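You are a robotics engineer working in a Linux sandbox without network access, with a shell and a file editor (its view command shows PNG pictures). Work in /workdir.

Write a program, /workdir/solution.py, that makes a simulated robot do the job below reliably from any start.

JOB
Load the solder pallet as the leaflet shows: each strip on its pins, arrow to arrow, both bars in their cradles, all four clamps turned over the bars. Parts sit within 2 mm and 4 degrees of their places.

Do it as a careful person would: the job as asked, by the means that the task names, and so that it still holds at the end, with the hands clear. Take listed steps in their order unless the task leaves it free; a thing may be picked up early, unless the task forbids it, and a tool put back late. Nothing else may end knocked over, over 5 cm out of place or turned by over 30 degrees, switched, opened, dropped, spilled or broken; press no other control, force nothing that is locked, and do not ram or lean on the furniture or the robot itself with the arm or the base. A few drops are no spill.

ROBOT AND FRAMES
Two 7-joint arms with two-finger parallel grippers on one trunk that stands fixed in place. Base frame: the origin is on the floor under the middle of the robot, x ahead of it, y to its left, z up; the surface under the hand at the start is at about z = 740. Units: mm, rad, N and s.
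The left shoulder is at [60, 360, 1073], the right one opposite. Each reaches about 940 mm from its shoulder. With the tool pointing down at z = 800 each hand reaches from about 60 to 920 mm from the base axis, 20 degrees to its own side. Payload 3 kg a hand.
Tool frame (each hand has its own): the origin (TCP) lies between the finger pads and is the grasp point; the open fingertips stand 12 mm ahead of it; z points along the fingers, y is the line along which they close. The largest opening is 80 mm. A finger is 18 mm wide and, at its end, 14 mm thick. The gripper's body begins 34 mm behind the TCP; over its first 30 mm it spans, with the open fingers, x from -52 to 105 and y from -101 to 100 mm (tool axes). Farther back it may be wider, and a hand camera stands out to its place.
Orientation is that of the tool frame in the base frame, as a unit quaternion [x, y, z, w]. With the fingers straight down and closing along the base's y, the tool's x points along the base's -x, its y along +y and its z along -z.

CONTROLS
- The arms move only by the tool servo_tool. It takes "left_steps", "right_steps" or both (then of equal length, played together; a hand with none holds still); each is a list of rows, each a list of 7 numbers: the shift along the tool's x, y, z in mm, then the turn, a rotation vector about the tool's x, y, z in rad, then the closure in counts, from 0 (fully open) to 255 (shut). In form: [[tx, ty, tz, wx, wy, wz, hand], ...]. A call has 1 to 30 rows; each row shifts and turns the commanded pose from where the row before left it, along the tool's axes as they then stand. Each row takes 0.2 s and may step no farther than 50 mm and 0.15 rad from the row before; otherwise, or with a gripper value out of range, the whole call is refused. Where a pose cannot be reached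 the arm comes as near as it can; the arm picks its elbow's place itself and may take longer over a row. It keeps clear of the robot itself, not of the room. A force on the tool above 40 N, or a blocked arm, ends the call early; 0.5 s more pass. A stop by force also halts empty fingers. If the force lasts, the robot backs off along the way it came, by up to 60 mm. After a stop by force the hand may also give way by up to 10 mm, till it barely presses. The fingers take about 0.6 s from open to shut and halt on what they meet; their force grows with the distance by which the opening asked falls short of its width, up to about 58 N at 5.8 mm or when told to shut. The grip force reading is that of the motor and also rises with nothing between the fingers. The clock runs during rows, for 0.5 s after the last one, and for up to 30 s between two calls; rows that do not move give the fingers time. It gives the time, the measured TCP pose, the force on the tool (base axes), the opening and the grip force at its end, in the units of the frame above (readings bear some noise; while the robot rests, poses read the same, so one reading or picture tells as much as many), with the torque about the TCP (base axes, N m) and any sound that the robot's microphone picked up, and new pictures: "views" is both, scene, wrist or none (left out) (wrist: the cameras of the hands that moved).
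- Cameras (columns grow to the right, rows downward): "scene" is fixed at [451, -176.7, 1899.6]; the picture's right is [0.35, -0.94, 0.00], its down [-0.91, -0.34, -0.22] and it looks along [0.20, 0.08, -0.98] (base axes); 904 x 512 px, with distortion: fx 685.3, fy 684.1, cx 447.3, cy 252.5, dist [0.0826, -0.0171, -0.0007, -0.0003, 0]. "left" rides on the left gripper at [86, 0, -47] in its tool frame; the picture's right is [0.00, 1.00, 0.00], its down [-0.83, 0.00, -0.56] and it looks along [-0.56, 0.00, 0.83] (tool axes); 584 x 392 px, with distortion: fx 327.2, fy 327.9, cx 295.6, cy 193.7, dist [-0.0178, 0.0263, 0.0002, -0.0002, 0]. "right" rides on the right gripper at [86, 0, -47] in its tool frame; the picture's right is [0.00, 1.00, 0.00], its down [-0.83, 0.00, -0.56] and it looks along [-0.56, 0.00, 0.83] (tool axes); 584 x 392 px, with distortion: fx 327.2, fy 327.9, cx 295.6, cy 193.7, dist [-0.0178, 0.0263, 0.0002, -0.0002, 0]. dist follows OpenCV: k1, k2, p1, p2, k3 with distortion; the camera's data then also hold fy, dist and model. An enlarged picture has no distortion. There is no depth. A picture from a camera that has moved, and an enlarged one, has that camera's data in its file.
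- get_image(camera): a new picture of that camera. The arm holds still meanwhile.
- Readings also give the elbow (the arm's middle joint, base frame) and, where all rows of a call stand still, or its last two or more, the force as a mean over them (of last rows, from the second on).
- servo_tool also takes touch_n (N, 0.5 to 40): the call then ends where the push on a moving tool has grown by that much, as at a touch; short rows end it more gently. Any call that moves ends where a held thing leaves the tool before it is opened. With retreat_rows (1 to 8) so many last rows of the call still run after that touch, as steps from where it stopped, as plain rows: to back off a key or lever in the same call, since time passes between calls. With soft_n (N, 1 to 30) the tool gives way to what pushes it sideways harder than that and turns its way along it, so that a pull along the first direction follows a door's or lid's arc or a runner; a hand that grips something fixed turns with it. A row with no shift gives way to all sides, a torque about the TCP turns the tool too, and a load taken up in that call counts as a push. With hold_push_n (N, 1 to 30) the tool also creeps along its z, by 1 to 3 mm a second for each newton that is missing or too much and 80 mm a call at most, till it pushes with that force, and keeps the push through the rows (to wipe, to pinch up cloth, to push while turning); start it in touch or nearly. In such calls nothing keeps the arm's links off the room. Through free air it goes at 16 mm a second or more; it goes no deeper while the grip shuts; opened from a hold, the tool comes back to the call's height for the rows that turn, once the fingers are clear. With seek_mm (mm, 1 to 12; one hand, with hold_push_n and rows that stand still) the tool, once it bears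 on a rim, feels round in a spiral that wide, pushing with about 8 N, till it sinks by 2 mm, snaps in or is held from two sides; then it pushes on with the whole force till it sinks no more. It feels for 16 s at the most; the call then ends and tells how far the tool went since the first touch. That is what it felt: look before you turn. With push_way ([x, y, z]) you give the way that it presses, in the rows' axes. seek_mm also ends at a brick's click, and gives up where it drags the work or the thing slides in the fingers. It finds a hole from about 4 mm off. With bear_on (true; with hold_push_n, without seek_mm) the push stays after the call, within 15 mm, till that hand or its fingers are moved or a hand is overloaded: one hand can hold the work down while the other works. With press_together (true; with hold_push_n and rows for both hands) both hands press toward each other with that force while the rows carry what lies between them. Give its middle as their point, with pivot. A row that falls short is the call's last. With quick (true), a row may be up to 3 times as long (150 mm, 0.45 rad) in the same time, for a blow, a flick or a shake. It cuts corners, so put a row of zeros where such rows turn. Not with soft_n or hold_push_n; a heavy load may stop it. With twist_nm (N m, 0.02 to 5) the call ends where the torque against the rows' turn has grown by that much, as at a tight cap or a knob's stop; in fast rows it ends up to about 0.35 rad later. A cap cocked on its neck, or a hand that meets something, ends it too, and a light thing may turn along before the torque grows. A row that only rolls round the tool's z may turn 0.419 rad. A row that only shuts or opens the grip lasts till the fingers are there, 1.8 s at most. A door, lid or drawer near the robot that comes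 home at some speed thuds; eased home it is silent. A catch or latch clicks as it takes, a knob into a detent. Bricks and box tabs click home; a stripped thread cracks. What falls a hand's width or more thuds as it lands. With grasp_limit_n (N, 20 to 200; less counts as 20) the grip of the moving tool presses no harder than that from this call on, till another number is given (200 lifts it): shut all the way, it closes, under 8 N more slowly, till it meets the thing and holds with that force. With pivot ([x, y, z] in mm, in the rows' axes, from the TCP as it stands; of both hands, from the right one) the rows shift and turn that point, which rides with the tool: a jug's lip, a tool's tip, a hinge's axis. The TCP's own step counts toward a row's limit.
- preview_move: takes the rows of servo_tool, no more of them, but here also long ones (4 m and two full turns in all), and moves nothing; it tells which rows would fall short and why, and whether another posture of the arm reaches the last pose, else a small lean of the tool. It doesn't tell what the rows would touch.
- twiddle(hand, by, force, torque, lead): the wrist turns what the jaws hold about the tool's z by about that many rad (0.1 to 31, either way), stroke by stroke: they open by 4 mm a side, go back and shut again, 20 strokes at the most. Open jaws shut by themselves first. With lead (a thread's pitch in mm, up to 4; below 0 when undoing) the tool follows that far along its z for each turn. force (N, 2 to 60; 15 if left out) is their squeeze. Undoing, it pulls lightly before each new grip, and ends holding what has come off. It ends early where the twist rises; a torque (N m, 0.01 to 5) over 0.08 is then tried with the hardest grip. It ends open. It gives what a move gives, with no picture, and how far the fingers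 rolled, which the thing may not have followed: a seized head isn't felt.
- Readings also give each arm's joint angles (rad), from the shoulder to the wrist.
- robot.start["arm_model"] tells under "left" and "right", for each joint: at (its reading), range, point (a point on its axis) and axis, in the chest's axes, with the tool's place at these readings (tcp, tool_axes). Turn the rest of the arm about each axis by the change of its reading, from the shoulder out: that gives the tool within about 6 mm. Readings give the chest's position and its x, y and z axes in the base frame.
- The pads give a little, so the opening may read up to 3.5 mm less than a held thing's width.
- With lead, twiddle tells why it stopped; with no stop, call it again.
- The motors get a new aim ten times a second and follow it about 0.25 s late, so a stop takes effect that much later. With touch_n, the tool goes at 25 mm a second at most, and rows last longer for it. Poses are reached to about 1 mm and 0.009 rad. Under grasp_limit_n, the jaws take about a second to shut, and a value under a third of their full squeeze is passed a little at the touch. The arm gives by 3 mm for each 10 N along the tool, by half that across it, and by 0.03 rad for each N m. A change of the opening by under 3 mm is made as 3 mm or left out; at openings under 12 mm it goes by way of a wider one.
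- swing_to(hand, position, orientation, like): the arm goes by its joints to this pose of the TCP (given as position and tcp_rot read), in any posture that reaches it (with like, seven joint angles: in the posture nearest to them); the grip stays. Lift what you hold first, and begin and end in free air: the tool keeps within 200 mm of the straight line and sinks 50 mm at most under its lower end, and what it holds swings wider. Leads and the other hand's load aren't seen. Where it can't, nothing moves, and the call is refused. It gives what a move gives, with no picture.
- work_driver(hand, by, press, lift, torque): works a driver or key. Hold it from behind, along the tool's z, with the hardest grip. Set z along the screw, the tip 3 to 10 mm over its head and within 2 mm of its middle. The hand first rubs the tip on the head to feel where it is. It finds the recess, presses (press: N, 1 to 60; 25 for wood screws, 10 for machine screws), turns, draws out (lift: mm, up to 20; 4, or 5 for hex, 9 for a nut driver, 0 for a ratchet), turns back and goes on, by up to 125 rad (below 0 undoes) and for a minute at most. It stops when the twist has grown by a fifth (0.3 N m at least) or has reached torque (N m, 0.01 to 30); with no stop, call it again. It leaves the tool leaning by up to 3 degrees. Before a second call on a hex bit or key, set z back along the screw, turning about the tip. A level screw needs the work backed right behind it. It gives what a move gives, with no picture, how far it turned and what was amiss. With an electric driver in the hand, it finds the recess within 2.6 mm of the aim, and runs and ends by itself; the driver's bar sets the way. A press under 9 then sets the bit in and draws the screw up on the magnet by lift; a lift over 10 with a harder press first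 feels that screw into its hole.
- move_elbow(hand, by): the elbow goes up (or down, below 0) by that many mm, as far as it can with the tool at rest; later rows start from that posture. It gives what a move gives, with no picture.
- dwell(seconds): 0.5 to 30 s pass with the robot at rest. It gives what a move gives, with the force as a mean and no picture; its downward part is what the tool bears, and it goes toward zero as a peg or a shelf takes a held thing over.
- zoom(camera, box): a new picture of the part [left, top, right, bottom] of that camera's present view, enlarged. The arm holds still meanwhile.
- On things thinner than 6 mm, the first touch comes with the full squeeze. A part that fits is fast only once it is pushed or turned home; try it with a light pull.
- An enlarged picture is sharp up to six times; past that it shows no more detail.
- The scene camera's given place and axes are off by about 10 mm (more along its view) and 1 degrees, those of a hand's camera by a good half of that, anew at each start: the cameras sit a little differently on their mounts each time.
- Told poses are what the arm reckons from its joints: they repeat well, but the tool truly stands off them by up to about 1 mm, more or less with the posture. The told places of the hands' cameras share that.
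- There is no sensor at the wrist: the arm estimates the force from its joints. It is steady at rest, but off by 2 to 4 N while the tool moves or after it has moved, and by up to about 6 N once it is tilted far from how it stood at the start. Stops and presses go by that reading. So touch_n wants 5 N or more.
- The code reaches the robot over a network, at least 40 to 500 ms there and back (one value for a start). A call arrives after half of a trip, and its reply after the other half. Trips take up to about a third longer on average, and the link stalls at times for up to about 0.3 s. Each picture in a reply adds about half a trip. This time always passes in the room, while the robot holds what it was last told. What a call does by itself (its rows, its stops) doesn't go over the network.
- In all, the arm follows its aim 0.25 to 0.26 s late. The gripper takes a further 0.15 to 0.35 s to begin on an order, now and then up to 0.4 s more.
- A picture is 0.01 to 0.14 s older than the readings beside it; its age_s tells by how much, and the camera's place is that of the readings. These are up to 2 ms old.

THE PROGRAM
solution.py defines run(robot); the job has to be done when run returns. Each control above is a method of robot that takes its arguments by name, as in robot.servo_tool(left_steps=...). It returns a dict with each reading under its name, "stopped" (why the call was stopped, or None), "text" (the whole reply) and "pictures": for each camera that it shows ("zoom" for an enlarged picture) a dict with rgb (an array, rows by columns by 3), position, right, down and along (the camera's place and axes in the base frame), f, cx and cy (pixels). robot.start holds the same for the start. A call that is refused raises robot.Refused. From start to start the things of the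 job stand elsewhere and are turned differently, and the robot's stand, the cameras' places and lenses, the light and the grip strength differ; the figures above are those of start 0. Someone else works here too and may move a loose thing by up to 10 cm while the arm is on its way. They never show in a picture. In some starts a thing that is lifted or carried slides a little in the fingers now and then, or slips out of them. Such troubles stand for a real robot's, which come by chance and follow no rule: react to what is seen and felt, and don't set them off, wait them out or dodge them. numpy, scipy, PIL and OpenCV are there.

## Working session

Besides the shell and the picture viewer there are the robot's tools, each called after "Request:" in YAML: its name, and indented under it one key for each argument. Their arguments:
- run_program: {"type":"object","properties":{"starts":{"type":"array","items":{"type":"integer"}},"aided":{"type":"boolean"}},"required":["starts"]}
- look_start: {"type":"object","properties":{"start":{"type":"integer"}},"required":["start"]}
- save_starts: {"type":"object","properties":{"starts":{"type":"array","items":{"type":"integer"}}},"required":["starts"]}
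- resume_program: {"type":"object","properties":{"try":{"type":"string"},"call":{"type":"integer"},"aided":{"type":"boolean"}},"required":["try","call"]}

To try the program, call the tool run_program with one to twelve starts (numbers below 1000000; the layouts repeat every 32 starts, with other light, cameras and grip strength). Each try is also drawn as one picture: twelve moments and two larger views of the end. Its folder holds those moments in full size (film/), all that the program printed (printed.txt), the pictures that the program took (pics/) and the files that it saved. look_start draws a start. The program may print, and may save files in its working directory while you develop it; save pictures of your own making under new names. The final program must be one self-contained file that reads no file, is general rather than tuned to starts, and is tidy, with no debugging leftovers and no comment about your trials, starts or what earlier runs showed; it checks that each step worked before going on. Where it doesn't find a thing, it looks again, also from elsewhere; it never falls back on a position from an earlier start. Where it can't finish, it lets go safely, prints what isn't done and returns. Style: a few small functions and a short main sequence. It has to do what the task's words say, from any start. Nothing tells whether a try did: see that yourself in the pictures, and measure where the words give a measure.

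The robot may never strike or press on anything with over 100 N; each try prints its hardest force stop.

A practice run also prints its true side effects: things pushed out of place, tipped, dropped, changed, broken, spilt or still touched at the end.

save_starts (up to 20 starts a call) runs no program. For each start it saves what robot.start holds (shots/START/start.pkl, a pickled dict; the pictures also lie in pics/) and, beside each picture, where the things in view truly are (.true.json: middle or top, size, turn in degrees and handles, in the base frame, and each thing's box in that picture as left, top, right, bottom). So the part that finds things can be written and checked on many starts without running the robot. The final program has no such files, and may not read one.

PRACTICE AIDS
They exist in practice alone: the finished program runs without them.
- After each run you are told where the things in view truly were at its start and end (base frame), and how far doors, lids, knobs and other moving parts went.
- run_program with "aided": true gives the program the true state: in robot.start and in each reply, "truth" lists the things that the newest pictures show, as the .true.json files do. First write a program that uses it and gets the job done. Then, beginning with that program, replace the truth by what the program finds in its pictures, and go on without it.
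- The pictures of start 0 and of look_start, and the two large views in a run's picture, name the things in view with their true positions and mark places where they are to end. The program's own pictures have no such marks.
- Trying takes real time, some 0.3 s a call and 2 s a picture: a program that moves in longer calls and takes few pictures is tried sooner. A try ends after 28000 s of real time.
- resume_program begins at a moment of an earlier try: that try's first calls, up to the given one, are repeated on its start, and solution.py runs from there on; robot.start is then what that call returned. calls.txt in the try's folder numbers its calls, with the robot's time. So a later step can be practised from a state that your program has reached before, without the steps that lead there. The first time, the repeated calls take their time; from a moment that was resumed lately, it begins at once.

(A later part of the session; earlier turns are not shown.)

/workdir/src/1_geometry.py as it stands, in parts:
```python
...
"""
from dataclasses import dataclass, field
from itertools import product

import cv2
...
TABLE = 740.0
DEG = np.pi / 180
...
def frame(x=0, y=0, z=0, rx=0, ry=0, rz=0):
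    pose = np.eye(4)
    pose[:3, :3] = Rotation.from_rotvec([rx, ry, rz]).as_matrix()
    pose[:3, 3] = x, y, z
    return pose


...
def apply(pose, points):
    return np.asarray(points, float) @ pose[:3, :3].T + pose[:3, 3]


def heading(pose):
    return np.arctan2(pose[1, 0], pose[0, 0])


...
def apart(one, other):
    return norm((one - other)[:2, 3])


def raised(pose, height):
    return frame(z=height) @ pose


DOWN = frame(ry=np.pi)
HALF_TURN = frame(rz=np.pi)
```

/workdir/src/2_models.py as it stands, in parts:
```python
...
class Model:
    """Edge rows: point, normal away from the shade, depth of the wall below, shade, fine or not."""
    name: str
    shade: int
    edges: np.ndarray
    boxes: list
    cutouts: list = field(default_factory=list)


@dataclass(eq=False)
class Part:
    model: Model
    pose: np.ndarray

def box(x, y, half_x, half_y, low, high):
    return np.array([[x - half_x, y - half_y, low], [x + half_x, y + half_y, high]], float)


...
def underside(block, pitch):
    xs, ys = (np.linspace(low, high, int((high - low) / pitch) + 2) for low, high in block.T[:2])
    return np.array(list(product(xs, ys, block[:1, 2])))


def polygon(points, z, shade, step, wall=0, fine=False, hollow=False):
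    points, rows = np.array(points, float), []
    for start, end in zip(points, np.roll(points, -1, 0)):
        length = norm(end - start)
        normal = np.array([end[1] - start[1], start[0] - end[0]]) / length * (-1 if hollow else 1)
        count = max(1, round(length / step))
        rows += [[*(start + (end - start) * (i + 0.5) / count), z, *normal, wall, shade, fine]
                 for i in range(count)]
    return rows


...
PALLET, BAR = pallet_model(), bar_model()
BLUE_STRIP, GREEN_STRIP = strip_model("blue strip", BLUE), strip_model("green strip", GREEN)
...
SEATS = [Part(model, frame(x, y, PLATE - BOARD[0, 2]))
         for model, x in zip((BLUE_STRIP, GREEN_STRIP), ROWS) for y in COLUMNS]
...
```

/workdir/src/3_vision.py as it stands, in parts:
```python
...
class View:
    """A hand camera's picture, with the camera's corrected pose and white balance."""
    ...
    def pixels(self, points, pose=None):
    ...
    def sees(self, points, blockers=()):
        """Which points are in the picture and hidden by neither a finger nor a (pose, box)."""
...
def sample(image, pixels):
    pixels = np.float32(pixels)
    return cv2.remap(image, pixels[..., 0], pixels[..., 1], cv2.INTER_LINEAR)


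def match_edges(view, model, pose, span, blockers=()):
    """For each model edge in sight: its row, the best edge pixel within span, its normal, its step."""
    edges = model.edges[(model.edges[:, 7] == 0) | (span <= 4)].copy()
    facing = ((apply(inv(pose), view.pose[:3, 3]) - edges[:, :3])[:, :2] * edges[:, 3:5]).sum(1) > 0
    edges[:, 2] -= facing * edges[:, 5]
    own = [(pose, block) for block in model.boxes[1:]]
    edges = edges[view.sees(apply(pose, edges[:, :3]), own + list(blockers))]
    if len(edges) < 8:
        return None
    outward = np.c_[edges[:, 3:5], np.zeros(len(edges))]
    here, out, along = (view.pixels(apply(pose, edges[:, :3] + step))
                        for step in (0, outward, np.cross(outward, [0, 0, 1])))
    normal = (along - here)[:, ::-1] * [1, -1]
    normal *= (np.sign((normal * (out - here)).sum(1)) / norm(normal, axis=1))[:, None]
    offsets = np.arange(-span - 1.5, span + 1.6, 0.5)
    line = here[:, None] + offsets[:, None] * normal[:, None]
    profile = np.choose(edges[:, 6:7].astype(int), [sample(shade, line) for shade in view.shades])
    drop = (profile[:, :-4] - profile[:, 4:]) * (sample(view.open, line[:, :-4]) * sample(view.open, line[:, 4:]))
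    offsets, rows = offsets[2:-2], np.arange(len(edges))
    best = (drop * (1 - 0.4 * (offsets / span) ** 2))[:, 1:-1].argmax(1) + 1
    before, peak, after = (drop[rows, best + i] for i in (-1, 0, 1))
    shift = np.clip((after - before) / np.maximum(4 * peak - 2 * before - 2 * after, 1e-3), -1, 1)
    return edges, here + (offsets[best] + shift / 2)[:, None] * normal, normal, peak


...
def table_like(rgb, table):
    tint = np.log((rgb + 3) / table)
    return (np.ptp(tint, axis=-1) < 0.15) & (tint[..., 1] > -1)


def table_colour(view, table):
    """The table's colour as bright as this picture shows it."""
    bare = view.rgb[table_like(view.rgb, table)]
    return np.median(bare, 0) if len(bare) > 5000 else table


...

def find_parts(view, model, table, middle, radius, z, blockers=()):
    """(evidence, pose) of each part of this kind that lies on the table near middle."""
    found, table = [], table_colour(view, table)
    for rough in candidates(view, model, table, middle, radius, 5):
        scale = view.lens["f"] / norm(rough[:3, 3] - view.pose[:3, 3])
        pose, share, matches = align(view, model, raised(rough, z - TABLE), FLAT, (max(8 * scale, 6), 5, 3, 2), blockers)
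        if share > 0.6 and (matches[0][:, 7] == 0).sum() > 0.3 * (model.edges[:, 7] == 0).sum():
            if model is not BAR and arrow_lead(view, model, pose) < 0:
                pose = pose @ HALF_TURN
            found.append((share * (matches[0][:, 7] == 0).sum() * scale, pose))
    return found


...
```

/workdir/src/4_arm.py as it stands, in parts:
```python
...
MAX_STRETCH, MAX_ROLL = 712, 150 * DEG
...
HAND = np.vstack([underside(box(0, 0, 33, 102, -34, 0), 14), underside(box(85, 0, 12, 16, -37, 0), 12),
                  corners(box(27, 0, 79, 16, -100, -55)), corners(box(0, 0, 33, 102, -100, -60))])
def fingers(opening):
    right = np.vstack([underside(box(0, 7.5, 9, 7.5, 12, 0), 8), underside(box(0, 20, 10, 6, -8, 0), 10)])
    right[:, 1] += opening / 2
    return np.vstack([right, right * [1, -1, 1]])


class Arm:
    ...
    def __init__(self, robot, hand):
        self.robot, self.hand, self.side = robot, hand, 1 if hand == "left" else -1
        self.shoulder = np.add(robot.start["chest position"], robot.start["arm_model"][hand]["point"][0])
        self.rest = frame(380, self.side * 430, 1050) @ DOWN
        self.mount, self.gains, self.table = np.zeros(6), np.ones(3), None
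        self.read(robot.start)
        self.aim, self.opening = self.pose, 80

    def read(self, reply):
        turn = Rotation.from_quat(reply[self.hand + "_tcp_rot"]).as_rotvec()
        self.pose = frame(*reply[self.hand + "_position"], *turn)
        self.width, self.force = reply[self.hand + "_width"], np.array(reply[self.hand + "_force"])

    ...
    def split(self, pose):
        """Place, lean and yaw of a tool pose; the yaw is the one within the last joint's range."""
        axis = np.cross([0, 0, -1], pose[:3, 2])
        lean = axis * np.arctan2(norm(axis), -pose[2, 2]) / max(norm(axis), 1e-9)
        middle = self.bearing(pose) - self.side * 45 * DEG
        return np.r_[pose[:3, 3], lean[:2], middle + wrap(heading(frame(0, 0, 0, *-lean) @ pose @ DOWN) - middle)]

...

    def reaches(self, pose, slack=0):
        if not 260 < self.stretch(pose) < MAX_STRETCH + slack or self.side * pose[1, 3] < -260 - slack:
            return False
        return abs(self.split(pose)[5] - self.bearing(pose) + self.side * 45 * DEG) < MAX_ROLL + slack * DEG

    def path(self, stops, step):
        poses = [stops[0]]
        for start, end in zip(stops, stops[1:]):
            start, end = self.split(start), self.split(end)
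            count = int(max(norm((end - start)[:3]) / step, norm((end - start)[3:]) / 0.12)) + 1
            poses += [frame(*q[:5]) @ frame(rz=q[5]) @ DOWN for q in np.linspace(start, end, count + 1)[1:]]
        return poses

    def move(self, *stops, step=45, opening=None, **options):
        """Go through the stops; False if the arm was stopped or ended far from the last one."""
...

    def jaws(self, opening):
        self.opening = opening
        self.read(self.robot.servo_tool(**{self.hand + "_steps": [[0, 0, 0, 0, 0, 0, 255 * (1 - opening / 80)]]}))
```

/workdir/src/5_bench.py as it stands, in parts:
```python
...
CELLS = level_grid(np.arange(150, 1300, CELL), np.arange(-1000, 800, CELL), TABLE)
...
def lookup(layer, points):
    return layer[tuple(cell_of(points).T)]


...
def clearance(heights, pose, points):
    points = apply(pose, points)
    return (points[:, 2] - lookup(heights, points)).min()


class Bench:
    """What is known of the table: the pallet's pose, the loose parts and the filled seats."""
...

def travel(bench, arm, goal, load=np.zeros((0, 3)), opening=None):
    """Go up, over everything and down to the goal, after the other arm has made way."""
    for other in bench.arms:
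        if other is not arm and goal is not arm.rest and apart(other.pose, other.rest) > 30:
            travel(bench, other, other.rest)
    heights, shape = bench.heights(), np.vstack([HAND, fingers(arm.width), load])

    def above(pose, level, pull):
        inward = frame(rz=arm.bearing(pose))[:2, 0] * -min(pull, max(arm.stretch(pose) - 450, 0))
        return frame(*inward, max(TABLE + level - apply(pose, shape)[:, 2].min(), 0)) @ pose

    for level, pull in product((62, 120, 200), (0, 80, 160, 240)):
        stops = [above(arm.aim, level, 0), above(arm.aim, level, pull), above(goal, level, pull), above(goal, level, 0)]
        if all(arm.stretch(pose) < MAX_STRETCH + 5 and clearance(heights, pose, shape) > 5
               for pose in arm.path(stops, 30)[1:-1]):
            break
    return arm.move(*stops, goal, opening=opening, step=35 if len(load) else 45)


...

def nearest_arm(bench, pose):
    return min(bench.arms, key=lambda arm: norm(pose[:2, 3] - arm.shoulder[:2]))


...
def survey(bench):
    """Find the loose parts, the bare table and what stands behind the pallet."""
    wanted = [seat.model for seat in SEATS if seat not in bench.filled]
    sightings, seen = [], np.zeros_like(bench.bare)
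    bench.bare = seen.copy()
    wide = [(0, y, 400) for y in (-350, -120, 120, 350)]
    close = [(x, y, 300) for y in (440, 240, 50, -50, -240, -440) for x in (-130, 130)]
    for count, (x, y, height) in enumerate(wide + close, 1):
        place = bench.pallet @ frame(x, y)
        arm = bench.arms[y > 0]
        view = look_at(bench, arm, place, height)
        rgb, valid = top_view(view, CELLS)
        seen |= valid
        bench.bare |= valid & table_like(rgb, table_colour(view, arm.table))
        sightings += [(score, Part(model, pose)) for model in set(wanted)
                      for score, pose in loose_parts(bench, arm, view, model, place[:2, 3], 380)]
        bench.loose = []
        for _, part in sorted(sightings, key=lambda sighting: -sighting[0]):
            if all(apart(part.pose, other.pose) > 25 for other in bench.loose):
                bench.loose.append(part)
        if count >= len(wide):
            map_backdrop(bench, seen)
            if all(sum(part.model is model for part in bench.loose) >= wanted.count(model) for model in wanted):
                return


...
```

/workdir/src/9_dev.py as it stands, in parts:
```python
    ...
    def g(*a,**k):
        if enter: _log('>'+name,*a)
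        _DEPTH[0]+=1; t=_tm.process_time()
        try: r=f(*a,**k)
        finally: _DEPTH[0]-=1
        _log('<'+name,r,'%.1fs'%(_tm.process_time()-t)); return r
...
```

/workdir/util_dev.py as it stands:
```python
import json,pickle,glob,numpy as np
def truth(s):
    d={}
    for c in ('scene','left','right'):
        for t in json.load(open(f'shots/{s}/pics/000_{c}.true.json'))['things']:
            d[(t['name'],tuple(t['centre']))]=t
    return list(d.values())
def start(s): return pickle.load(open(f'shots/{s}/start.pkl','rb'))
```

```bash
cd /workdir && cat > dv.py <<'EOF'
import pickle,sys,numpy as np,cv2,importlib.util,glob
src=''.join(open(f).read() for f in sorted(glob.glob('/workdir/src/[1-8]_*.py')))
exec(compile(src,'sol','exec'))
def loadrun(d): return pickle.load(open(d+'/pics.pkl','rb'))
def mkview(p,mount=None,gains=None): return View(p['pic'],p['tool'],p['width'],p['mount'] if mount is None else mount,p['gains'] if gains is None else gains)
def draw(img,view,model,pose,col=(255,0,255),sc=1):
    for u in view.pixels(apply(pose,model.edges[:,:3])): cv2.circle(img,(int(round(u[0]*sc+(sc-1)/2)),int(round(u[1]*sc+(sc-1)/2))),1,col,-1)
def bgr(view,sc=1): 
    im=np.ascontiguousarray(view.lens['rgb'][...,::-1])
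    return cv2.resize(im,None,fx=sc,fy=sc,interpolation=cv2.INTER_CUBIC) if sc!=1 else im
def grid(ims,cols):
    ims=list(ims)
    while len(ims)%cols: ims.append(ims[0]*0)
    return np.vstack([np.hstack(ims[i:i+cols]) for i in range(0,len(ims),cols)])
MODELS={m.name:m for m in (BAR,BLUE_STRIP,GREEN_STRIP)}
EOF
cat > t1.py <<'EOF'
from dv import *
ims=[]
for s in (38,52,49):
    R=loadrun(f'runs/008_start{s}')
    print([m.round(3) for m in R['mount']], R['pallet'][:3,3])
    for p in R['pics']:
        if 'survey' in p['tag']:
            v=mkview(p); im=bgr(v)
            for n,P in R['loose']: draw(im,v,MODELS[n],P)
            ims.append(im)
cv2.imwrite('pics/t1.png',grid(ims,3)[:, :])
ms=[]
for s in (38,52,49):
    R=loadrun(f'runs/008_start{s}')
    m=np.dstack([R['bare']*200,R['bare']*200,np.clip(R['backdrop']-740,0,255)]).astype(np.uint8)[::-1,::-1]
    ms.append(m)
cv2.imwrite('pics/t1b.png',np.hstack(ms))
EOF
python3 t1.py
```

```text
[array([-4.070e-01,  4.381e+00, -1.074e+00, -4.000e-03, -1.000e-03,
        3.000e-03]), array([ 1.500e-01,  2.298e+00, -1.527e+00,  2.000e-03,  8.000e-03,
       -5.000e-03])] [ 765.37844562 -170.01507945  740.00151561]
[array([-1.730e-01,  5.152e+00,  1.748e+00,  3.000e-03, -9.000e-03,
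       -1.000e-03]), array([ 2.270e-01,  5.138e+00,  7.791e+00, -3.000e-03,  7.000e-03,
       -1.000e-03])] [ 666.042494   -120.11335788  740.38796196]
[array([ 1.592,  1.425, -2.006, -0.007, -0.009,  0.009]), array([-5.438e+00, -2.481e+00, -6.840e-01, -7.000e-03,  1.000e-03,
        5.000e-03])] [ 715.75994354 -170.35289911  740.4586865 ]
```

View /workdir/pics/t1.png

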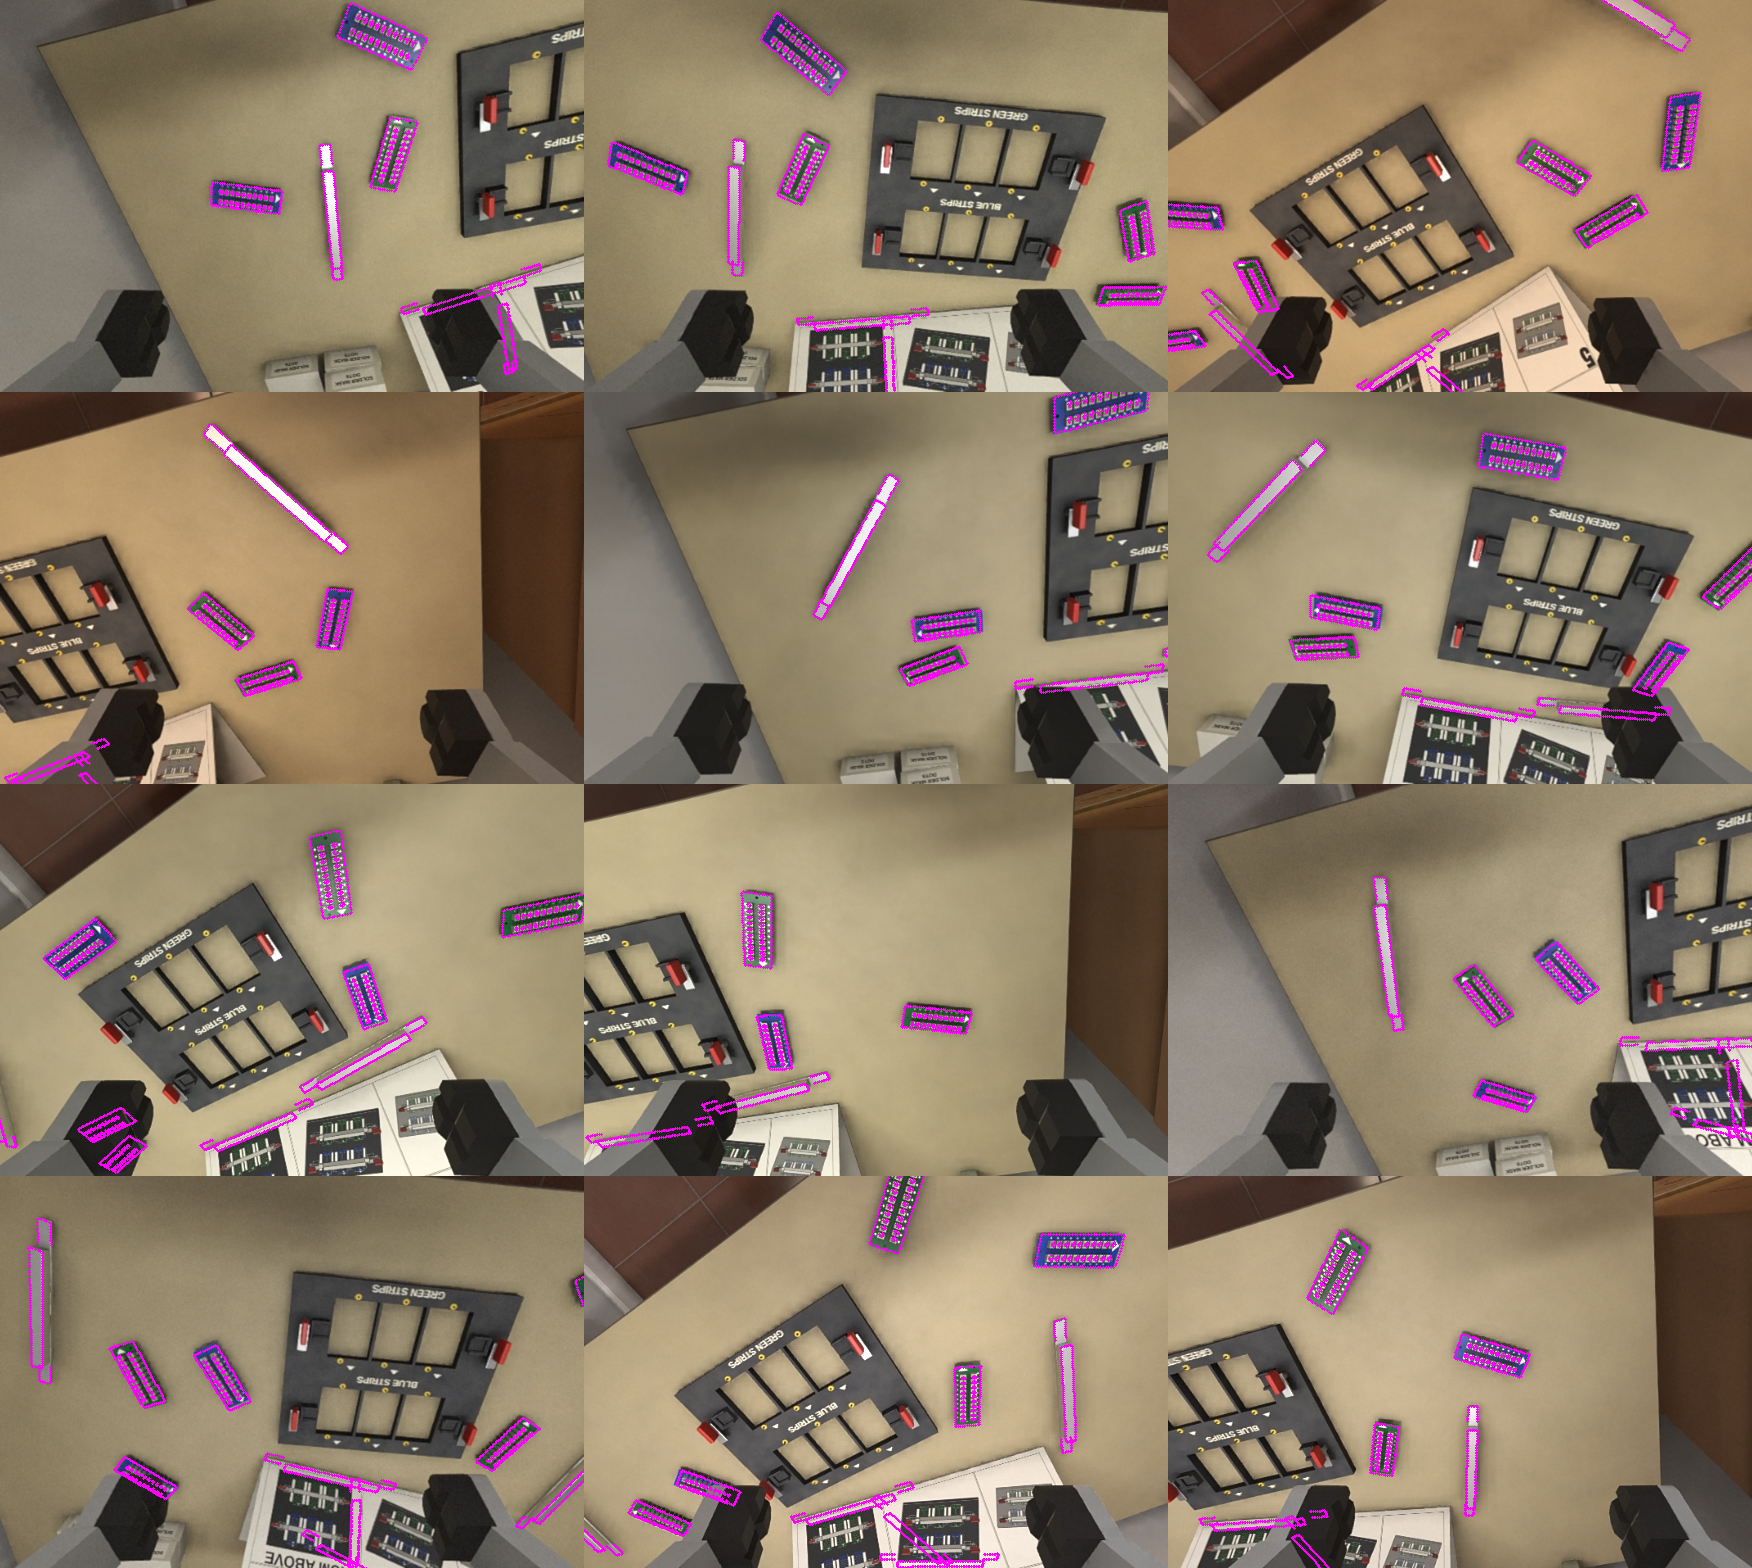

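View /workdir/pics/t1b.png

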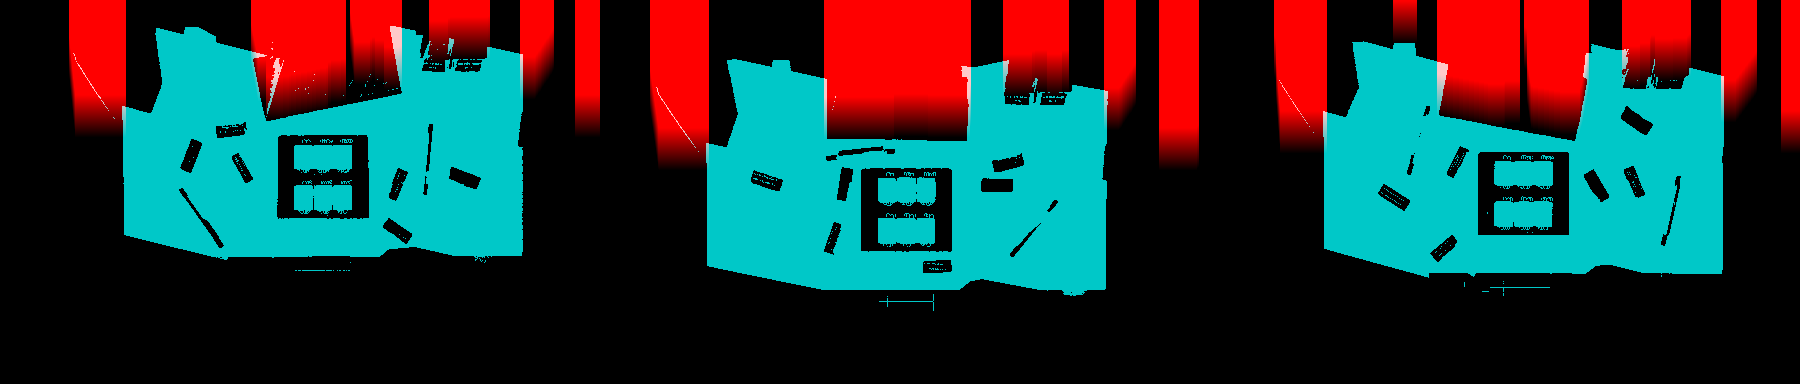

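```bash
cd /workdir && python3 - <<'EOF'
import re
p='src/3_vision.py'; s=open(p).read()
s=s.replace('''def find_parts(view, model, table, middle, radius, z, blockers=()):''','''def lies_free(view, model, pose, table):
    """Whether the table shows around the part, as it does not around a print on the leaflet."""
    edges = model.edges[model.edges[:, 7] == 0]
    points = edges[:, :3] + np.c_[5 * edges[:, 3:5], -edges[:, 2] * facing(view, pose, edges)]
    points = apply(pose, points)
    return table_like(sample(view.rgb, view.pixels(points[view.sees(points)])[None]), table).mean() > 0.72


def find_parts(view, model, table, middle, radius, z, blockers=()):''')
s=s.replace('''def match_edges(view''','''def facing(view, pose, edges):
    return ((apply(inv(pose), view.pose[:3, 3]) - edges[:, :3])[:, :2] * edges[:, 3:5]).sum(1) > 0


def match_edges(view''',1)
s=s.replace('''    facing = ((apply(inv(pose), view.pose[:3, 3]) - edges[:, :3])[:, :2] * edges[:, 3:5]).sum(1) > 0
    edges[:, 2] -= facing * edges[:, 5]
''','''    edges[:, 2] -= facing(view, pose, edges) * edges[:, 5]
''')
open(p,'w').write(s)
EOF
cat > t2.py <<'EOF'
from dv import *
for s in (38,52,49):
    R=loadrun(f'runs/008_start{s}')
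    for i,p in enumerate(R['pics']):
        if 'survey' in p['tag']:
            v=mkview(p); tb=table_colour(v,p['table'])
            for m in MODELS.values():
                out=[]
                for sc,P in find_parts(v,m,p['table'],p['pallet'][:2,3]+[0,(-350,-120,120,350)[(i-13)%4]],380,740):
                    edges = m.edges[m.edges[:, 7] == 0]
                    pts = apply(P,edges[:, :3] + np.c_[5 * edges[:, 3:5], -edges[:, 2] * facing(v, P, edges)])
                    f=table_like(sample(v.rgb, v.pixels(pts[v.sees(pts)])[None]), tb).mean()
                    out.append('(%d %d h%d s%d f%.2f)'%(*P[:2,3],np.degrees(heading(P)),sc,f))
                print(s,i,m.name[:5],*out)
EOF
python3 t2.py; python3 -c "
from util_dev import *
for s in range(32):
    print(s,[(t['centre'],t['size'],t['yaw']) for t in truth(s) if t['name']=='leaflet'],[t['centre'][:2] for t in truth(s) if 'pallet' in t['name']],sum('strip' in t['name'] or 'bar' in t['name'] for t in truth(s)))"
```

```text
38 13 bar (819 -483 h174 s105 f0.94)
38 13 blue  (608 -391 h55 s66 f1.00) (761 -589 h69 s61 f1.00)
38 13 green (739 -391 h157 s31 f1.00)
38 14 bar (819 -482 h174 s96 f0.93) (1091 -245 h7 s23 f0.04)
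38 14 blue  (608 -390 h55 s66 f1.00) (762 -587 h69 s52 f1.00)
38 14 green (793 71 h30 s46 f1.00) (745 -393 h157 s34 f1.00) (906 87 h97 s18 f0.84)
38 15 bar (990 -299 h101 s28 f0.53) (644 193 h35 s52 f0.95)
38 15 blue  (826 222 h-21 s53 f1.00)
38 15 green (795 71 h29 s33 f1.00) (740 -392 h156 s16 f1.00)
38 16 bar (646 194 h35 s109 f0.94)
38 16 blue  (830 221 h-21 s33 f1.00)
38 16 green (789 67 h28 s29 f1.00) (902 108 h97 s27 f1.00)
52 13 bar (615 -501 h140 s113 f0.94)
52 13 blue  (739 -395 h89 s30 f0.87) (502 -211 h92 s32 f1.00)
52 13 green (804 -421 h-75 s29 f1.00)
52 14 bar (613 -501 h140 s105 f0.94)
52 14 blue  (501 -211 h92 s67 f1.00)
52 14 green (803 -421 h-74 s27 f1.00) (583 99 h-19 s19 f1.00)
52 15 bar (868 -191 h90 s32 f0.53) (831 15 h95 s98 f0.96)
52 15 blue  (500 -215 h92 s39 f1.00) (744 65 h-8 s32 f1.00)
52 15 green (583 98 h-19 s68 f1.00) (752 295 h71 s48 f1.00)
52 16 bar (832 15 h95 s56 f0.96)
52 16 blue  (744 65 h-9 s35 f1.00)
52 16 green (754 297 h71 s25 f1.00) (581 99 h-19 s34 f1.00)
49 13 bar (668 -611 h167 s111 f0.94) (885 -245 h78 s36 f0.56)
49 13 blue  (740 -389 h30 s32 f1.00) (926 -511 h54 s26 f0.87)
49 13 green (746 -503 h22 s32 f1.00)
49 14 bar (666 -611 h167 s96 f0.95) (1005 -167 h8 s44 f0.04)
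49 14 blue  (733 -392 h30 s32 f0.87)
49 14 green
49 15 bar (875 142 h163 s96 f0.94) (1083 -161 h58 s33 f0.00)
49 15 blue  (704 214 h57 s58 f1.00)
49 15 green (803 28 h153 s31 f0.96) (557 63 h130 s49 f1.00)
49 16 bar (876 142 h163 s94 f0.94)
49 16 blue  (705 214 h57 s63 f1.00)
49 16 green (809 25 h153 s40 f1.00) (556 64 h130 s63 f1.00)
0 [([1017.0, -111.0, 873.0], [420.0, 193.0, 265.0], -90.0)] [[715.0, -120.0]] 8
1 [([909.0, -168.0, 873.0], [420.0, 193.0, 265.0], -89.0)] [[665.0, -170.0]] 8
2 [([942.0, -94.0, 873.0], [420.0, 193.0, 265.0], -86.0)] [[665.0, -170.0]] 8
3 [] [[765.0, -70.0]] 8
4 [] [[765.0, -120.0]] 8
5 [([981.0, -199.0, 873.0], [420.0, 193.0, 265.0], -85.0)] [[665.0, -170.0]] 8
6 [] [[765.0, -170.0]] 8
7 [([1037.0, -198.0, 873.0], [420.0, 193.0, 265.0], -90.0)] [[715.0, -170.0]] 8
8 [] [[715.0, -170.0]] 8
9 [] [[665.0, -220.0]] 8
10 [] [[715.0, -170.0]] 7
11 [] [[715.0, -120.0]] 8
12 [] [[715.0, -220.0]] 8
13 [([938.0, -108.0, 873.0], [420.0, 193.0, 265.0], -89.0)] [[665.0, -120.0]] 8
14 [([980.0, -313.0, 873.0], [420.0, 193.0, 265.0], -92.0)] [[665.0, -270.0]] 8
15 [] [[715.0, -70.0]] 8
16 [([926.0, -167.0, 873.0], [420.0, 193.0, 265.0], -90.0)] [[615.0, -170.0]] 8
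17 [] [[715.0, -170.0]] 8
18 [([973.0, -190.0, 873.0], [420.0, 193.0, 265.0], -99.0)] [[665.0, -270.0]] 8
19 [] [[665.0, -270.0]] 8
20 [([970.0, -90.0, 873.0], [420.0, 193.0, 265.0], -91.0)] [[665.0, -120.0]] 8
21 [([955.0, -88.0, 873.0], [420.0, 193.0, 265.0], -81.0)] [[665.0, -70.0]] 8
22 [([980.0, -147.0, 873.0], [420.0, 193.0, 265.0], -89.0)] [[665.0, -120.0]] 8
23 [] [[665.0, -170.0]] 8
24 [] [[715.0, -120.0]] 8
25 [([1028.0, -100.0, 873.0], [420.0, 193.0, 265.0], -91.0)] [[715.0, -170.0]] 7
26 [] [[715.0, -70.0]] 7
27 [([1024.0, -96.0, 873.0], [420.0, 193.0, 265.0], -87.0)] [[715.0, -170.0]] 8
28 [] [[665.0, -270.0]] 8
29 [([976.0, -150.0, 873.0], [420.0, 193.0, 265.0], -92.0)] [[665.0, -220.0]] 8
30 [] [[615.0, -220.0]] 8
31 [([951.0, -108.0, 873.0], [420.0, 193.0, 265.0], -84.0)] [[665.0, -170.0]] 8
```

```bash
cd /workdir && python3 - <<'EOF'
p='src/3_vision.py'; s=open(p).read()
old=s[s.index('def lies_free'):s.index('def find_parts')]
s=s.replace(old,'''def lies_free(view, model, pose, table):
    """Whether the table shows along both sides of the part, as it does not for a print on the leaflet."""
    edges = model.edges[model.edges[:, 7] == 0]
    points = apply(pose, edges[:, :3] + np.c_[5 * edges[:, 3:5], -edges[:, 2] * facing(view, pose, edges)])
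    bare, seen = table_like(sample(view.rgb, view.pixels(points)[None])[0], table), view.sees(points)
    return all((bare & side).sum() > 0.6 * side.sum() + 2 for side in (seen & (edges[:, 4] == y) for y in (1, -1)))


''')
s=s.replace('''        if share > 0.6 and (matches[0][:, 7] == 0).sum() > 0.3 * (model.edges[:, 7] == 0).sum():
''','''        if share > 0.6 and lies_free(view, model, pose, table):
''')
open(p,'w').write(s)

p='src/4_arm.py'; s=open(p).read()
s=s.replace('''        self.aim, self.opening = self.pose, 80
''','''        self.aim, self.opening = self.pose, 80
        self.held, self.grasp = None, None
''')
s=s.replace('''    def reaches(self, pose, slack=0):
        if not 260 < self.stretch(pose) < MAX_STRETCH + slack or self.side * pose[1, 3] < -260 - slack:
            return False
        return abs(self.split(pose)[5] - self.bearing(pose) + self.side * 45 * DEG) < MAX_ROLL + slack * DEG
''','''    def reaches(self, pose, slack=0):
        stretch, bearing = self.stretch(pose), self.bearing(pose)
        outward = max(pose[0, 2] * np.cos(bearing) + pose[1, 2] * np.sin(bearing), 0)
        return (260 + 500 * outward - slack < stretch < MAX_STRETCH + slack and self.side * pose[1, 3] > -260 - slack
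                and abs(self.split(pose)[5] - bearing + self.side * 45 * DEG) < MAX_ROLL + slack * DEG)

    def shape(self):
        """The low points of the hand and of what it holds, in the tool frame."""
        points = [HAND, fingers(max(self.width, self.opening))]
        if self.held is not None:
            points.append(apply(inv(self.grasp), footprint(self.held, 0)))
        return np.vstack(points)
''')
s=s.replace('''    def jaws(self, opening):
        self.opening = opening
        self.read(self.robot.servo_tool(**{self.hand + "_steps": [[0, 0, 0, 0, 0, 0, 255 * (1 - opening / 80)]]}))
''','''    def jaws(self, opening):
        self.opening = opening
        self.read(self.robot.servo_tool(**{self.hand + "_steps": [[0, 0, 0, 0, 0, 0, 255 * (1 - opening / 80)]]}))

    def lower(self, goal, step):
        """Go down gently; returns how far above the goal the hand has ended."""
        self.move(goal, step=step, touch_n=10)
        return self.pose[2, 3] - goal[2, 3]

    def rise(self, height):
        self.move(raised(self.aim, height), step=12)

    def has_part(self):
        if self.held is not None and abs(self.width - 2 * self.held.boxes[1][1, 1] + 1) > 2.5:
            self.held = None
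        return self.held is not None
''')
open(p,'w').write(s)

p='src/2_models.py'; s=open(p).read()
s=s.replace('''def polygon(''','''def footprint(model, margin):
    return underside(box(0, 0, *(model.boxes[0][1, :2] + margin), 0, 0), 10)


def polygon(''',1)
open(p,'w').write(s)

p='src/5_bench.py'; s=open(p).read()
s=s.replace('def travel(bench, arm, goal, load=np.zeros((0, 3)), opening=None):','def travel(bench, arm, goal, opening=None):')
s=s.replace('''    heights, shape = bench.heights(), np.vstack([HAND, fingers(arm.width), load])
''','''    arm.opening = arm.opening if opening is None else opening
    heights, shape = bench.heights(), arm.shape()
''')
s=s.replace('''    return arm.move(*stops, goal, opening=opening, step=35 if len(load) else 45)''','''    return arm.move(*stops, goal, step=45 if arm.held is None else 35)''')
s=s.replace('''def nearest_arm(bench, pose):
    return min(bench.arms, key=lambda arm: norm(pose[:2, 3] - arm.shoulder[:2]))''','''def free_arm(bench, pose):
    return min(bench.arms, key=lambda arm: (arm.held is not None, norm(pose[:2, 3] - arm.shoulder[:2])))''')
s=s.replace('nearest_arm(','free_arm(')
s=s.replace("        arm = bench.arms[y > 0]\n","        arm = bench.arms[y > 0]\n")
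open(p,'w').write(s)
EOF
cat > src/6_plans.py <<'EOF'

# ---------------------------------------------------------------- planning

PLAY = 8.5


@dataclass
class Carry:
    """An arm takes the part, seen as lying at start, by a grasp: to its seat, or else to a spot."""
    cost: float
    arm: Arm
    part: Part
    start: np.ndarray
    grasp: np.ndarray
    spot: np.ndarray = None


@dataclass
class Drag:
    """An arm presses its shut fingertips on the part and draws it over the table by shift."""
    arm: Arm
    part: Part
    press: np.ndarray
    shift: np.ndarray


@cache
def grasps(model):
    """(cost, tool pose in the part's frame) for each way to grip it across its width, easiest first."""
    floor, usual, shifts = (6, 25, (10, 25, 40, 55, 64)) if model is BAR else (11.1, 0, (-24, -12, 0, 12, 24))
    ways = []
    for turn, shift, pitch in product((0, np.pi), shifts, np.arange(-15, 26, 5) * DEG):
        height = floor + 12 * np.cos(pitch) + 9 * abs(np.sin(pitch))
        cost = abs(shift - usual) / 12 + max(pitch, -2 * pitch) / (5 * DEG)
        ways.append((cost, frame(rz=turn) @ frame(-shift, 0, height) @ DOWN @ frame(ry=pitch)))
    return sorted(ways, key=lambda way: way[0])


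@cache
def open_hand(model):
    return np.vstack([HAND, fingers(model.width + PLAY)])


def fits(arm, heights, pose, points, slack=0):
    return arm.reaches(pose, slack) and clearance(heights, pose, points) > 1.5


def takes(bench, part, heights, slack=0):
    """The ways to pick the part up, easiest first. A bar may be taken either way round."""
    starts = [part.pose] + [part.pose @ HALF_TURN] * (part.model is BAR)
    for (cost, grasp), arm, start in product(grasps(part.model), bench.arms, starts):
        if fits(arm, heights, start @ grasp, open_hand(part.model), slack):
            yield Carry(cost, arm, part, start, grasp)


def plan_direct(bench, part, seat):
    heights = bench.heights(part)
    return next((take for take in takes(bench, part, heights)
                 if fits(take.arm, heights, bench.pallet @ seat.pose @ take.grasp, HAND)), None)


def free_spots(bench, model, heights, *near):
    """Poses on the bare table with room for the part and the fingers, by their distance from these."""
    taken = ~bench.bare | (heights > TABLE)
    places = [frame(x, y, bench.pallet[2, 3]) for x in range(420, 860, 30) for y in range(-600, 400, 30)]
    outline = footprint(model, (15, 38 - model.boxes[0][1, 1]))
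    for place in sorted(places, key=lambda place: sum(apart(place, pose) for pose in near)):
        if not lookup(taken, place[None, :3, 3])[0]:
            spots = (place @ frame(rz=turn * DEG) for turn in sorted(range(-150, 181, 30), key=abs))
            yield from (spot for spot in spots if not lookup(taken, apply(spot, outline)).any())


def plan_staging(bench, part, seat):
    """Carry the part to a spot from which one arm can take it to its seat."""
    heights, target = bench.heights(part), bench.pallet @ seat.pose
    firsts = list(islice(takes(bench, part, heights), 10))
    seconds = [(arm, grasp) for (_, grasp), arm in product(grasps(part.model), bench.arms)
               if fits(arm, heights, target @ grasp, HAND, -2)][:4]
    for spot in free_spots(bench, part.model, heights, part.pose, target) if firsts and seconds else ():
        if any(fits(arm, heights, spot @ grasp, open_hand(part.model), -10) for arm, grasp in seconds):
            for take in firsts:
                if fits(take.arm, heights, spot @ take.grasp, open_hand(part.model), -10):
                    return replace(take, spot=spot)
    return None


def plan_drag(bench, part):
    """Draw a part that no grasp reaches to where one does."""
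    heights, shape = bench.heights(part), np.vstack([HAND, fingers(0)])
    arm, outline = free_arm(bench, part.pose), footprint(part.model, 2)
    presses = []
    for lean, turn, along in product((15, 22, 27, 32), (0, 20, -20, 40, -40, 60, -60),
                                     (0, 30, -30, 55, -55) if part.model is BAR else (0, 15, -15)):
        point = apply(part.pose, [along, 0, part.model.boxes[1][1, 2]])
        presses.append(frame(*point, rz=arm.bearing(part.pose) + np.pi + turn * DEG) @ DOWN
                       @ frame(ry=lean * DEG) @ frame(9, 0, -12))
    presses = [press for press in presses if fits(arm, heights, raised(press, -2), shape)]
    for length, turn in product((50, 80, 110, 140, 180), sorted(range(-100, 101, 10), key=abs)):
        way = -length * frame(rz=arm.bearing(part.pose) + turn * DEG)[:3, 0]
        shifts = [frame(*way * share) for share in np.linspace(0.1, 1, 10)]
        if all(clearance(heights, raised(shift @ part.pose, 5), outline) > 0 for shift in shifts):
            ends = islice(takes(bench, Part(part.model, shifts[-1] @ part.pose), heights, -12), 1)
            for _, press in product(ends, presses):
                if all(fits(arm, heights, shift @ press, shape) for shift in shifts):
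                    return Drag(arm, part, press, shifts[-1])
    return None


def plan(bench, seat):
    """The next move that brings a part of the right kind to this seat or nearer to it."""
    parts = sorted((part for part in bench.loose if part.model is seat.model),
                   key=lambda part: apart(part.pose, bench.pallet @ seat.pose))
    direct = [carry for carry in (plan_direct(bench, part, seat) for part in parts) if carry]
    others = chain((plan_staging(bench, part, seat) for part in parts), (plan_drag(bench, part) for part in parts))
    return min(direct, key=lambda carry: carry.cost) if direct else next(filter(None, others), None)
EOF
python3 - <<'EOF'
p='/workdir/src/1_geometry.py'; s=open(p).read()
s=s.replace('''from dataclasses import dataclass, field
from itertools import product
''','''from dataclasses import dataclass, field, replace
from functools import cache
from itertools import chain, islice, product
''')
open(p,'w').write(s)
p='/workdir/src/2_models.py'; s=open(p).read()
s=s.replace('''    cutouts: list = field(default_factory=list)
''','''    cutouts: list = field(default_factory=list)

    @property
    def width(self):
        """Across the upper block, where the fingers grip."""
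        return 2 * self.boxes[-1][1, 1]
''')
open(p,'w').write(s)
p='/workdir/src/4_arm.py'; s=open(p).read()
s=s.replace("abs(self.width - 2 * self.held.boxes[1][1, 1] + 1) > 2.5","abs(self.held.width - 1 - self.width) > 2.5")
open(p,'w').write(s)
EOF
python3 --version
cat > t_plan.py <<'EOF'
from dv import *
from util_dev import truth,start
import time
class R:
    def __init__(s,st): s.start=st
def mkbench(s):
    b=Bench(R(start(s))); T=truth(s)
    c=[t for t in T if 'pallet' in t['name']][0]['centre']; b.pallet=frame(c[0],c[1],TABLE)
    for t in T:
        n=t['name']
        if 'strip' in n: b.loose.append(Part(BLUE_STRIP if 'blue' in n else GREEN_STRIP,frame(*t['centre'][:2],TABLE,rz=(t['yaw']+90)*DEG)))
        if 'bar' in n: b.loose.append(Part(BAR,frame(*t['centre'][:2],TABLE,rz=t['yaw']*DEG)))
    L=[t for t in T if t['name']=='leaflet']
    L=frame(*L[0]['centre'][:2],0,rz=(L[0]['yaw']+90)*DEG) if L else frame(c[0]+147+97,c[1]+20,0)
    loc=apply(inv(L),CELLS)
    b.backdrop=TABLE+np.where(abs(loc[...,1])<220,np.clip((loc[...,0]+96.5)*2,0,280),0)
    b.bare=(b.backdrop==TABLE)&(CELLS[...,0]>c[0]-235)&(CELLS[...,1]>c[1]-590)&(CELLS[...,1]<c[1]+590)&(b.heights(margin=4)==TABLE)
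    return b
def desc(g):
    return 'f%d s%d p%d'%(g[0,0]>0,g[0,3]*(1 if g[0,0]>0 else -1),round(np.degrees(np.arcsin(-g[2,0]))))
if __name__=='__main__':
  for s in (map(int,sys.argv[1:]) if sys.argv[1:] else range(32)):
    b=mkbench(s); out=[]; t0=time.time()
    for seat in SEATS:
        if not any(p.model is seat.model for p in b.loose): out.append('missing'); continue
        for k in range(5):
            j=plan(b,seat)
            if j is None: out.append('FAIL '+seat.model.name+str([p.pose[:2,3] for p in b.loose if p.model is seat.model])); break
            if isinstance(j,Drag):
                out.append('DRAG%s %s(%d,%d)'%(j.arm.hand[0],j.part.model.name[:3],*j.shift[:2,3])); j.part.pose=j.shift@j.part.pose
            elif j.spot is not None:
                out.append('stage%s[%s]'%(j.arm.hand[0],desc(j.grasp) if j.cost else '')); j.part.pose=j.spot
            else:
                out.append(j.arm.hand[0]+('[%s]'%desc(j.grasp) if j.cost else '')); b.loose.remove(j.part); b.filled.append(seat); break
    print(s,'%.1fs'%(time.time()-t0),*out)
EOF
python3 t_plan.py
```

```text
Python 3.13.15
0 0.3s r r stagel[f0 s-24 p-10] r r l r r l
1 0.1s r r r[f0 s-12 p0] r l r[f1 s0 p-10] r r
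2 0.1s r r r r r r r l
3 0.2s r[f1 s-24 p-10] r[f1 s-12 p-5] stagel[] r[f0 s12 p0] l r l[f0 s24 p0] r[f0 s64 p5] l
4 0.1s r[f1 s0 p-10] r[f1 s-12 p0] stagel[f0 s-24 p-20] r l r r r[f0 s40 p0] l
5 0.1s r r stagel[f0 s24 p0] r r r l[f1 s0 p-5] r r
6 0.2s r[f0 s12 p0] r stagel[] r r l[f1 s-24 p-10] FAIL green strip[array([904., 105.])] r r
7 0.1s r r stagel[f0 s-24 p0] r r r r r l
8 0.2s r r stagel[f1 s-24 p-15] r l r[f0 s-24 p-10] stagel[f0 s-12 p0] r r r
9 0.1s r r r r r r[f1 s12 p0] r r
10 0.1s r r r r r missing r l
11 0.1s r r r[f0 s24 p0] r l DRAGr gre(-49,2) r r l
12 0.1s r r stagel[f1 s24 p10] r r r r r l[f1 s55 p0]
13 0.1s r r r l r l r l
14 0.1s r r r r r stagel[] r r r
15 0.2s r[f1 s-12 p0] r stagel[f1 s24 p5] r l l r[f1 s-24 p-5] r l
16 0.1s r r r r r l r r
17 0.3s r stagel[] r[f0 s-12 p0] FAIL blue strip[array([ 928., -506.])] r r r[f0 s-24 p-25] r l[f1 s55 p0]
18 0.1s r r r r r r[f0 s0 p-15] r r
19 0.1s r r r r r r r r
20 0.1s l r r r r l r DRAGl bar(-29,40) l[f1 s55 p0]
21 0.1s l r r r r l r l
22 0.1s l r r l r l r r
23 0.1s r r r l r r r l
24 0.1s r r[f1 s-24 p-15] DRAGr blu(-47,15) r r r r r l
25 0.1s r stagel[] r[f0 s-12 p0] missing r r r r[f0 s40 p0] l
26 0.1s r[f1 s-12 p0] r stagel[f1 s24 p0] r r r l l[f1 s55 p10] missing
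27 0.2s r r DRAGl blu(-45,20) r[f0 s-24 p-5] r l[f0 s12 p0] DRAGr gre(-79,1) r r l
28 0.1s r r r[f1 s12 p0] r r r r r
29 0.1s r r DRAGl blu(-45,20) r[f0 s24 p15] r r r r l
30 0.1s r r r r r r r r
31 0.1s r r r l r l[f1 s0 p-5] r r
```

```bash
cd /workdir && cat > t3.py <<'EOF'
from t_plan import *
for s,xy in ((6,(904,105)),(17,(928,-506))):
    b=mkbench(s); part=[p for p in b.loose if p.pose[0,3]==xy[0]][0]; arm=free_arm(b,part.pose); H=b.heights(part)
    for lean in (22,27,32,37,42,47):
        point = apply(part.pose, [0, 0, 16])
        P=frame(*point, rz=arm.bearing(part.pose) + np.pi) @ DOWN @ frame(ry=lean * DEG) @ frame(9, 0, -12)
        print(s,lean,round(arm.stretch(P)),arm.reaches(P),clearance(H,P,np.vstack([HAND,fingers(0)])).round(1),np.degrees(arm.split(P)[5]-arm.bearing(P)))
EOF
python3 t3.py
```

```text
6 22 740 False -23.9 -180.0
6 27 729 False -5.2 -180.0
6 32 720 False 16.0 -180.0
6 37 713 False 16.0 -180.0
6 42 707 True 16.0 -180.0
6 47 705 True 16.0 -180.0
17 22 739 False 16.0 180.0
17 27 728 False 16.0 180.0
17 32 718 False 16.0 180.0
17 37 711 True 16.0 180.0
17 42 706 True 16.0 180.0
17 47 703 True 16.0 180.0
```

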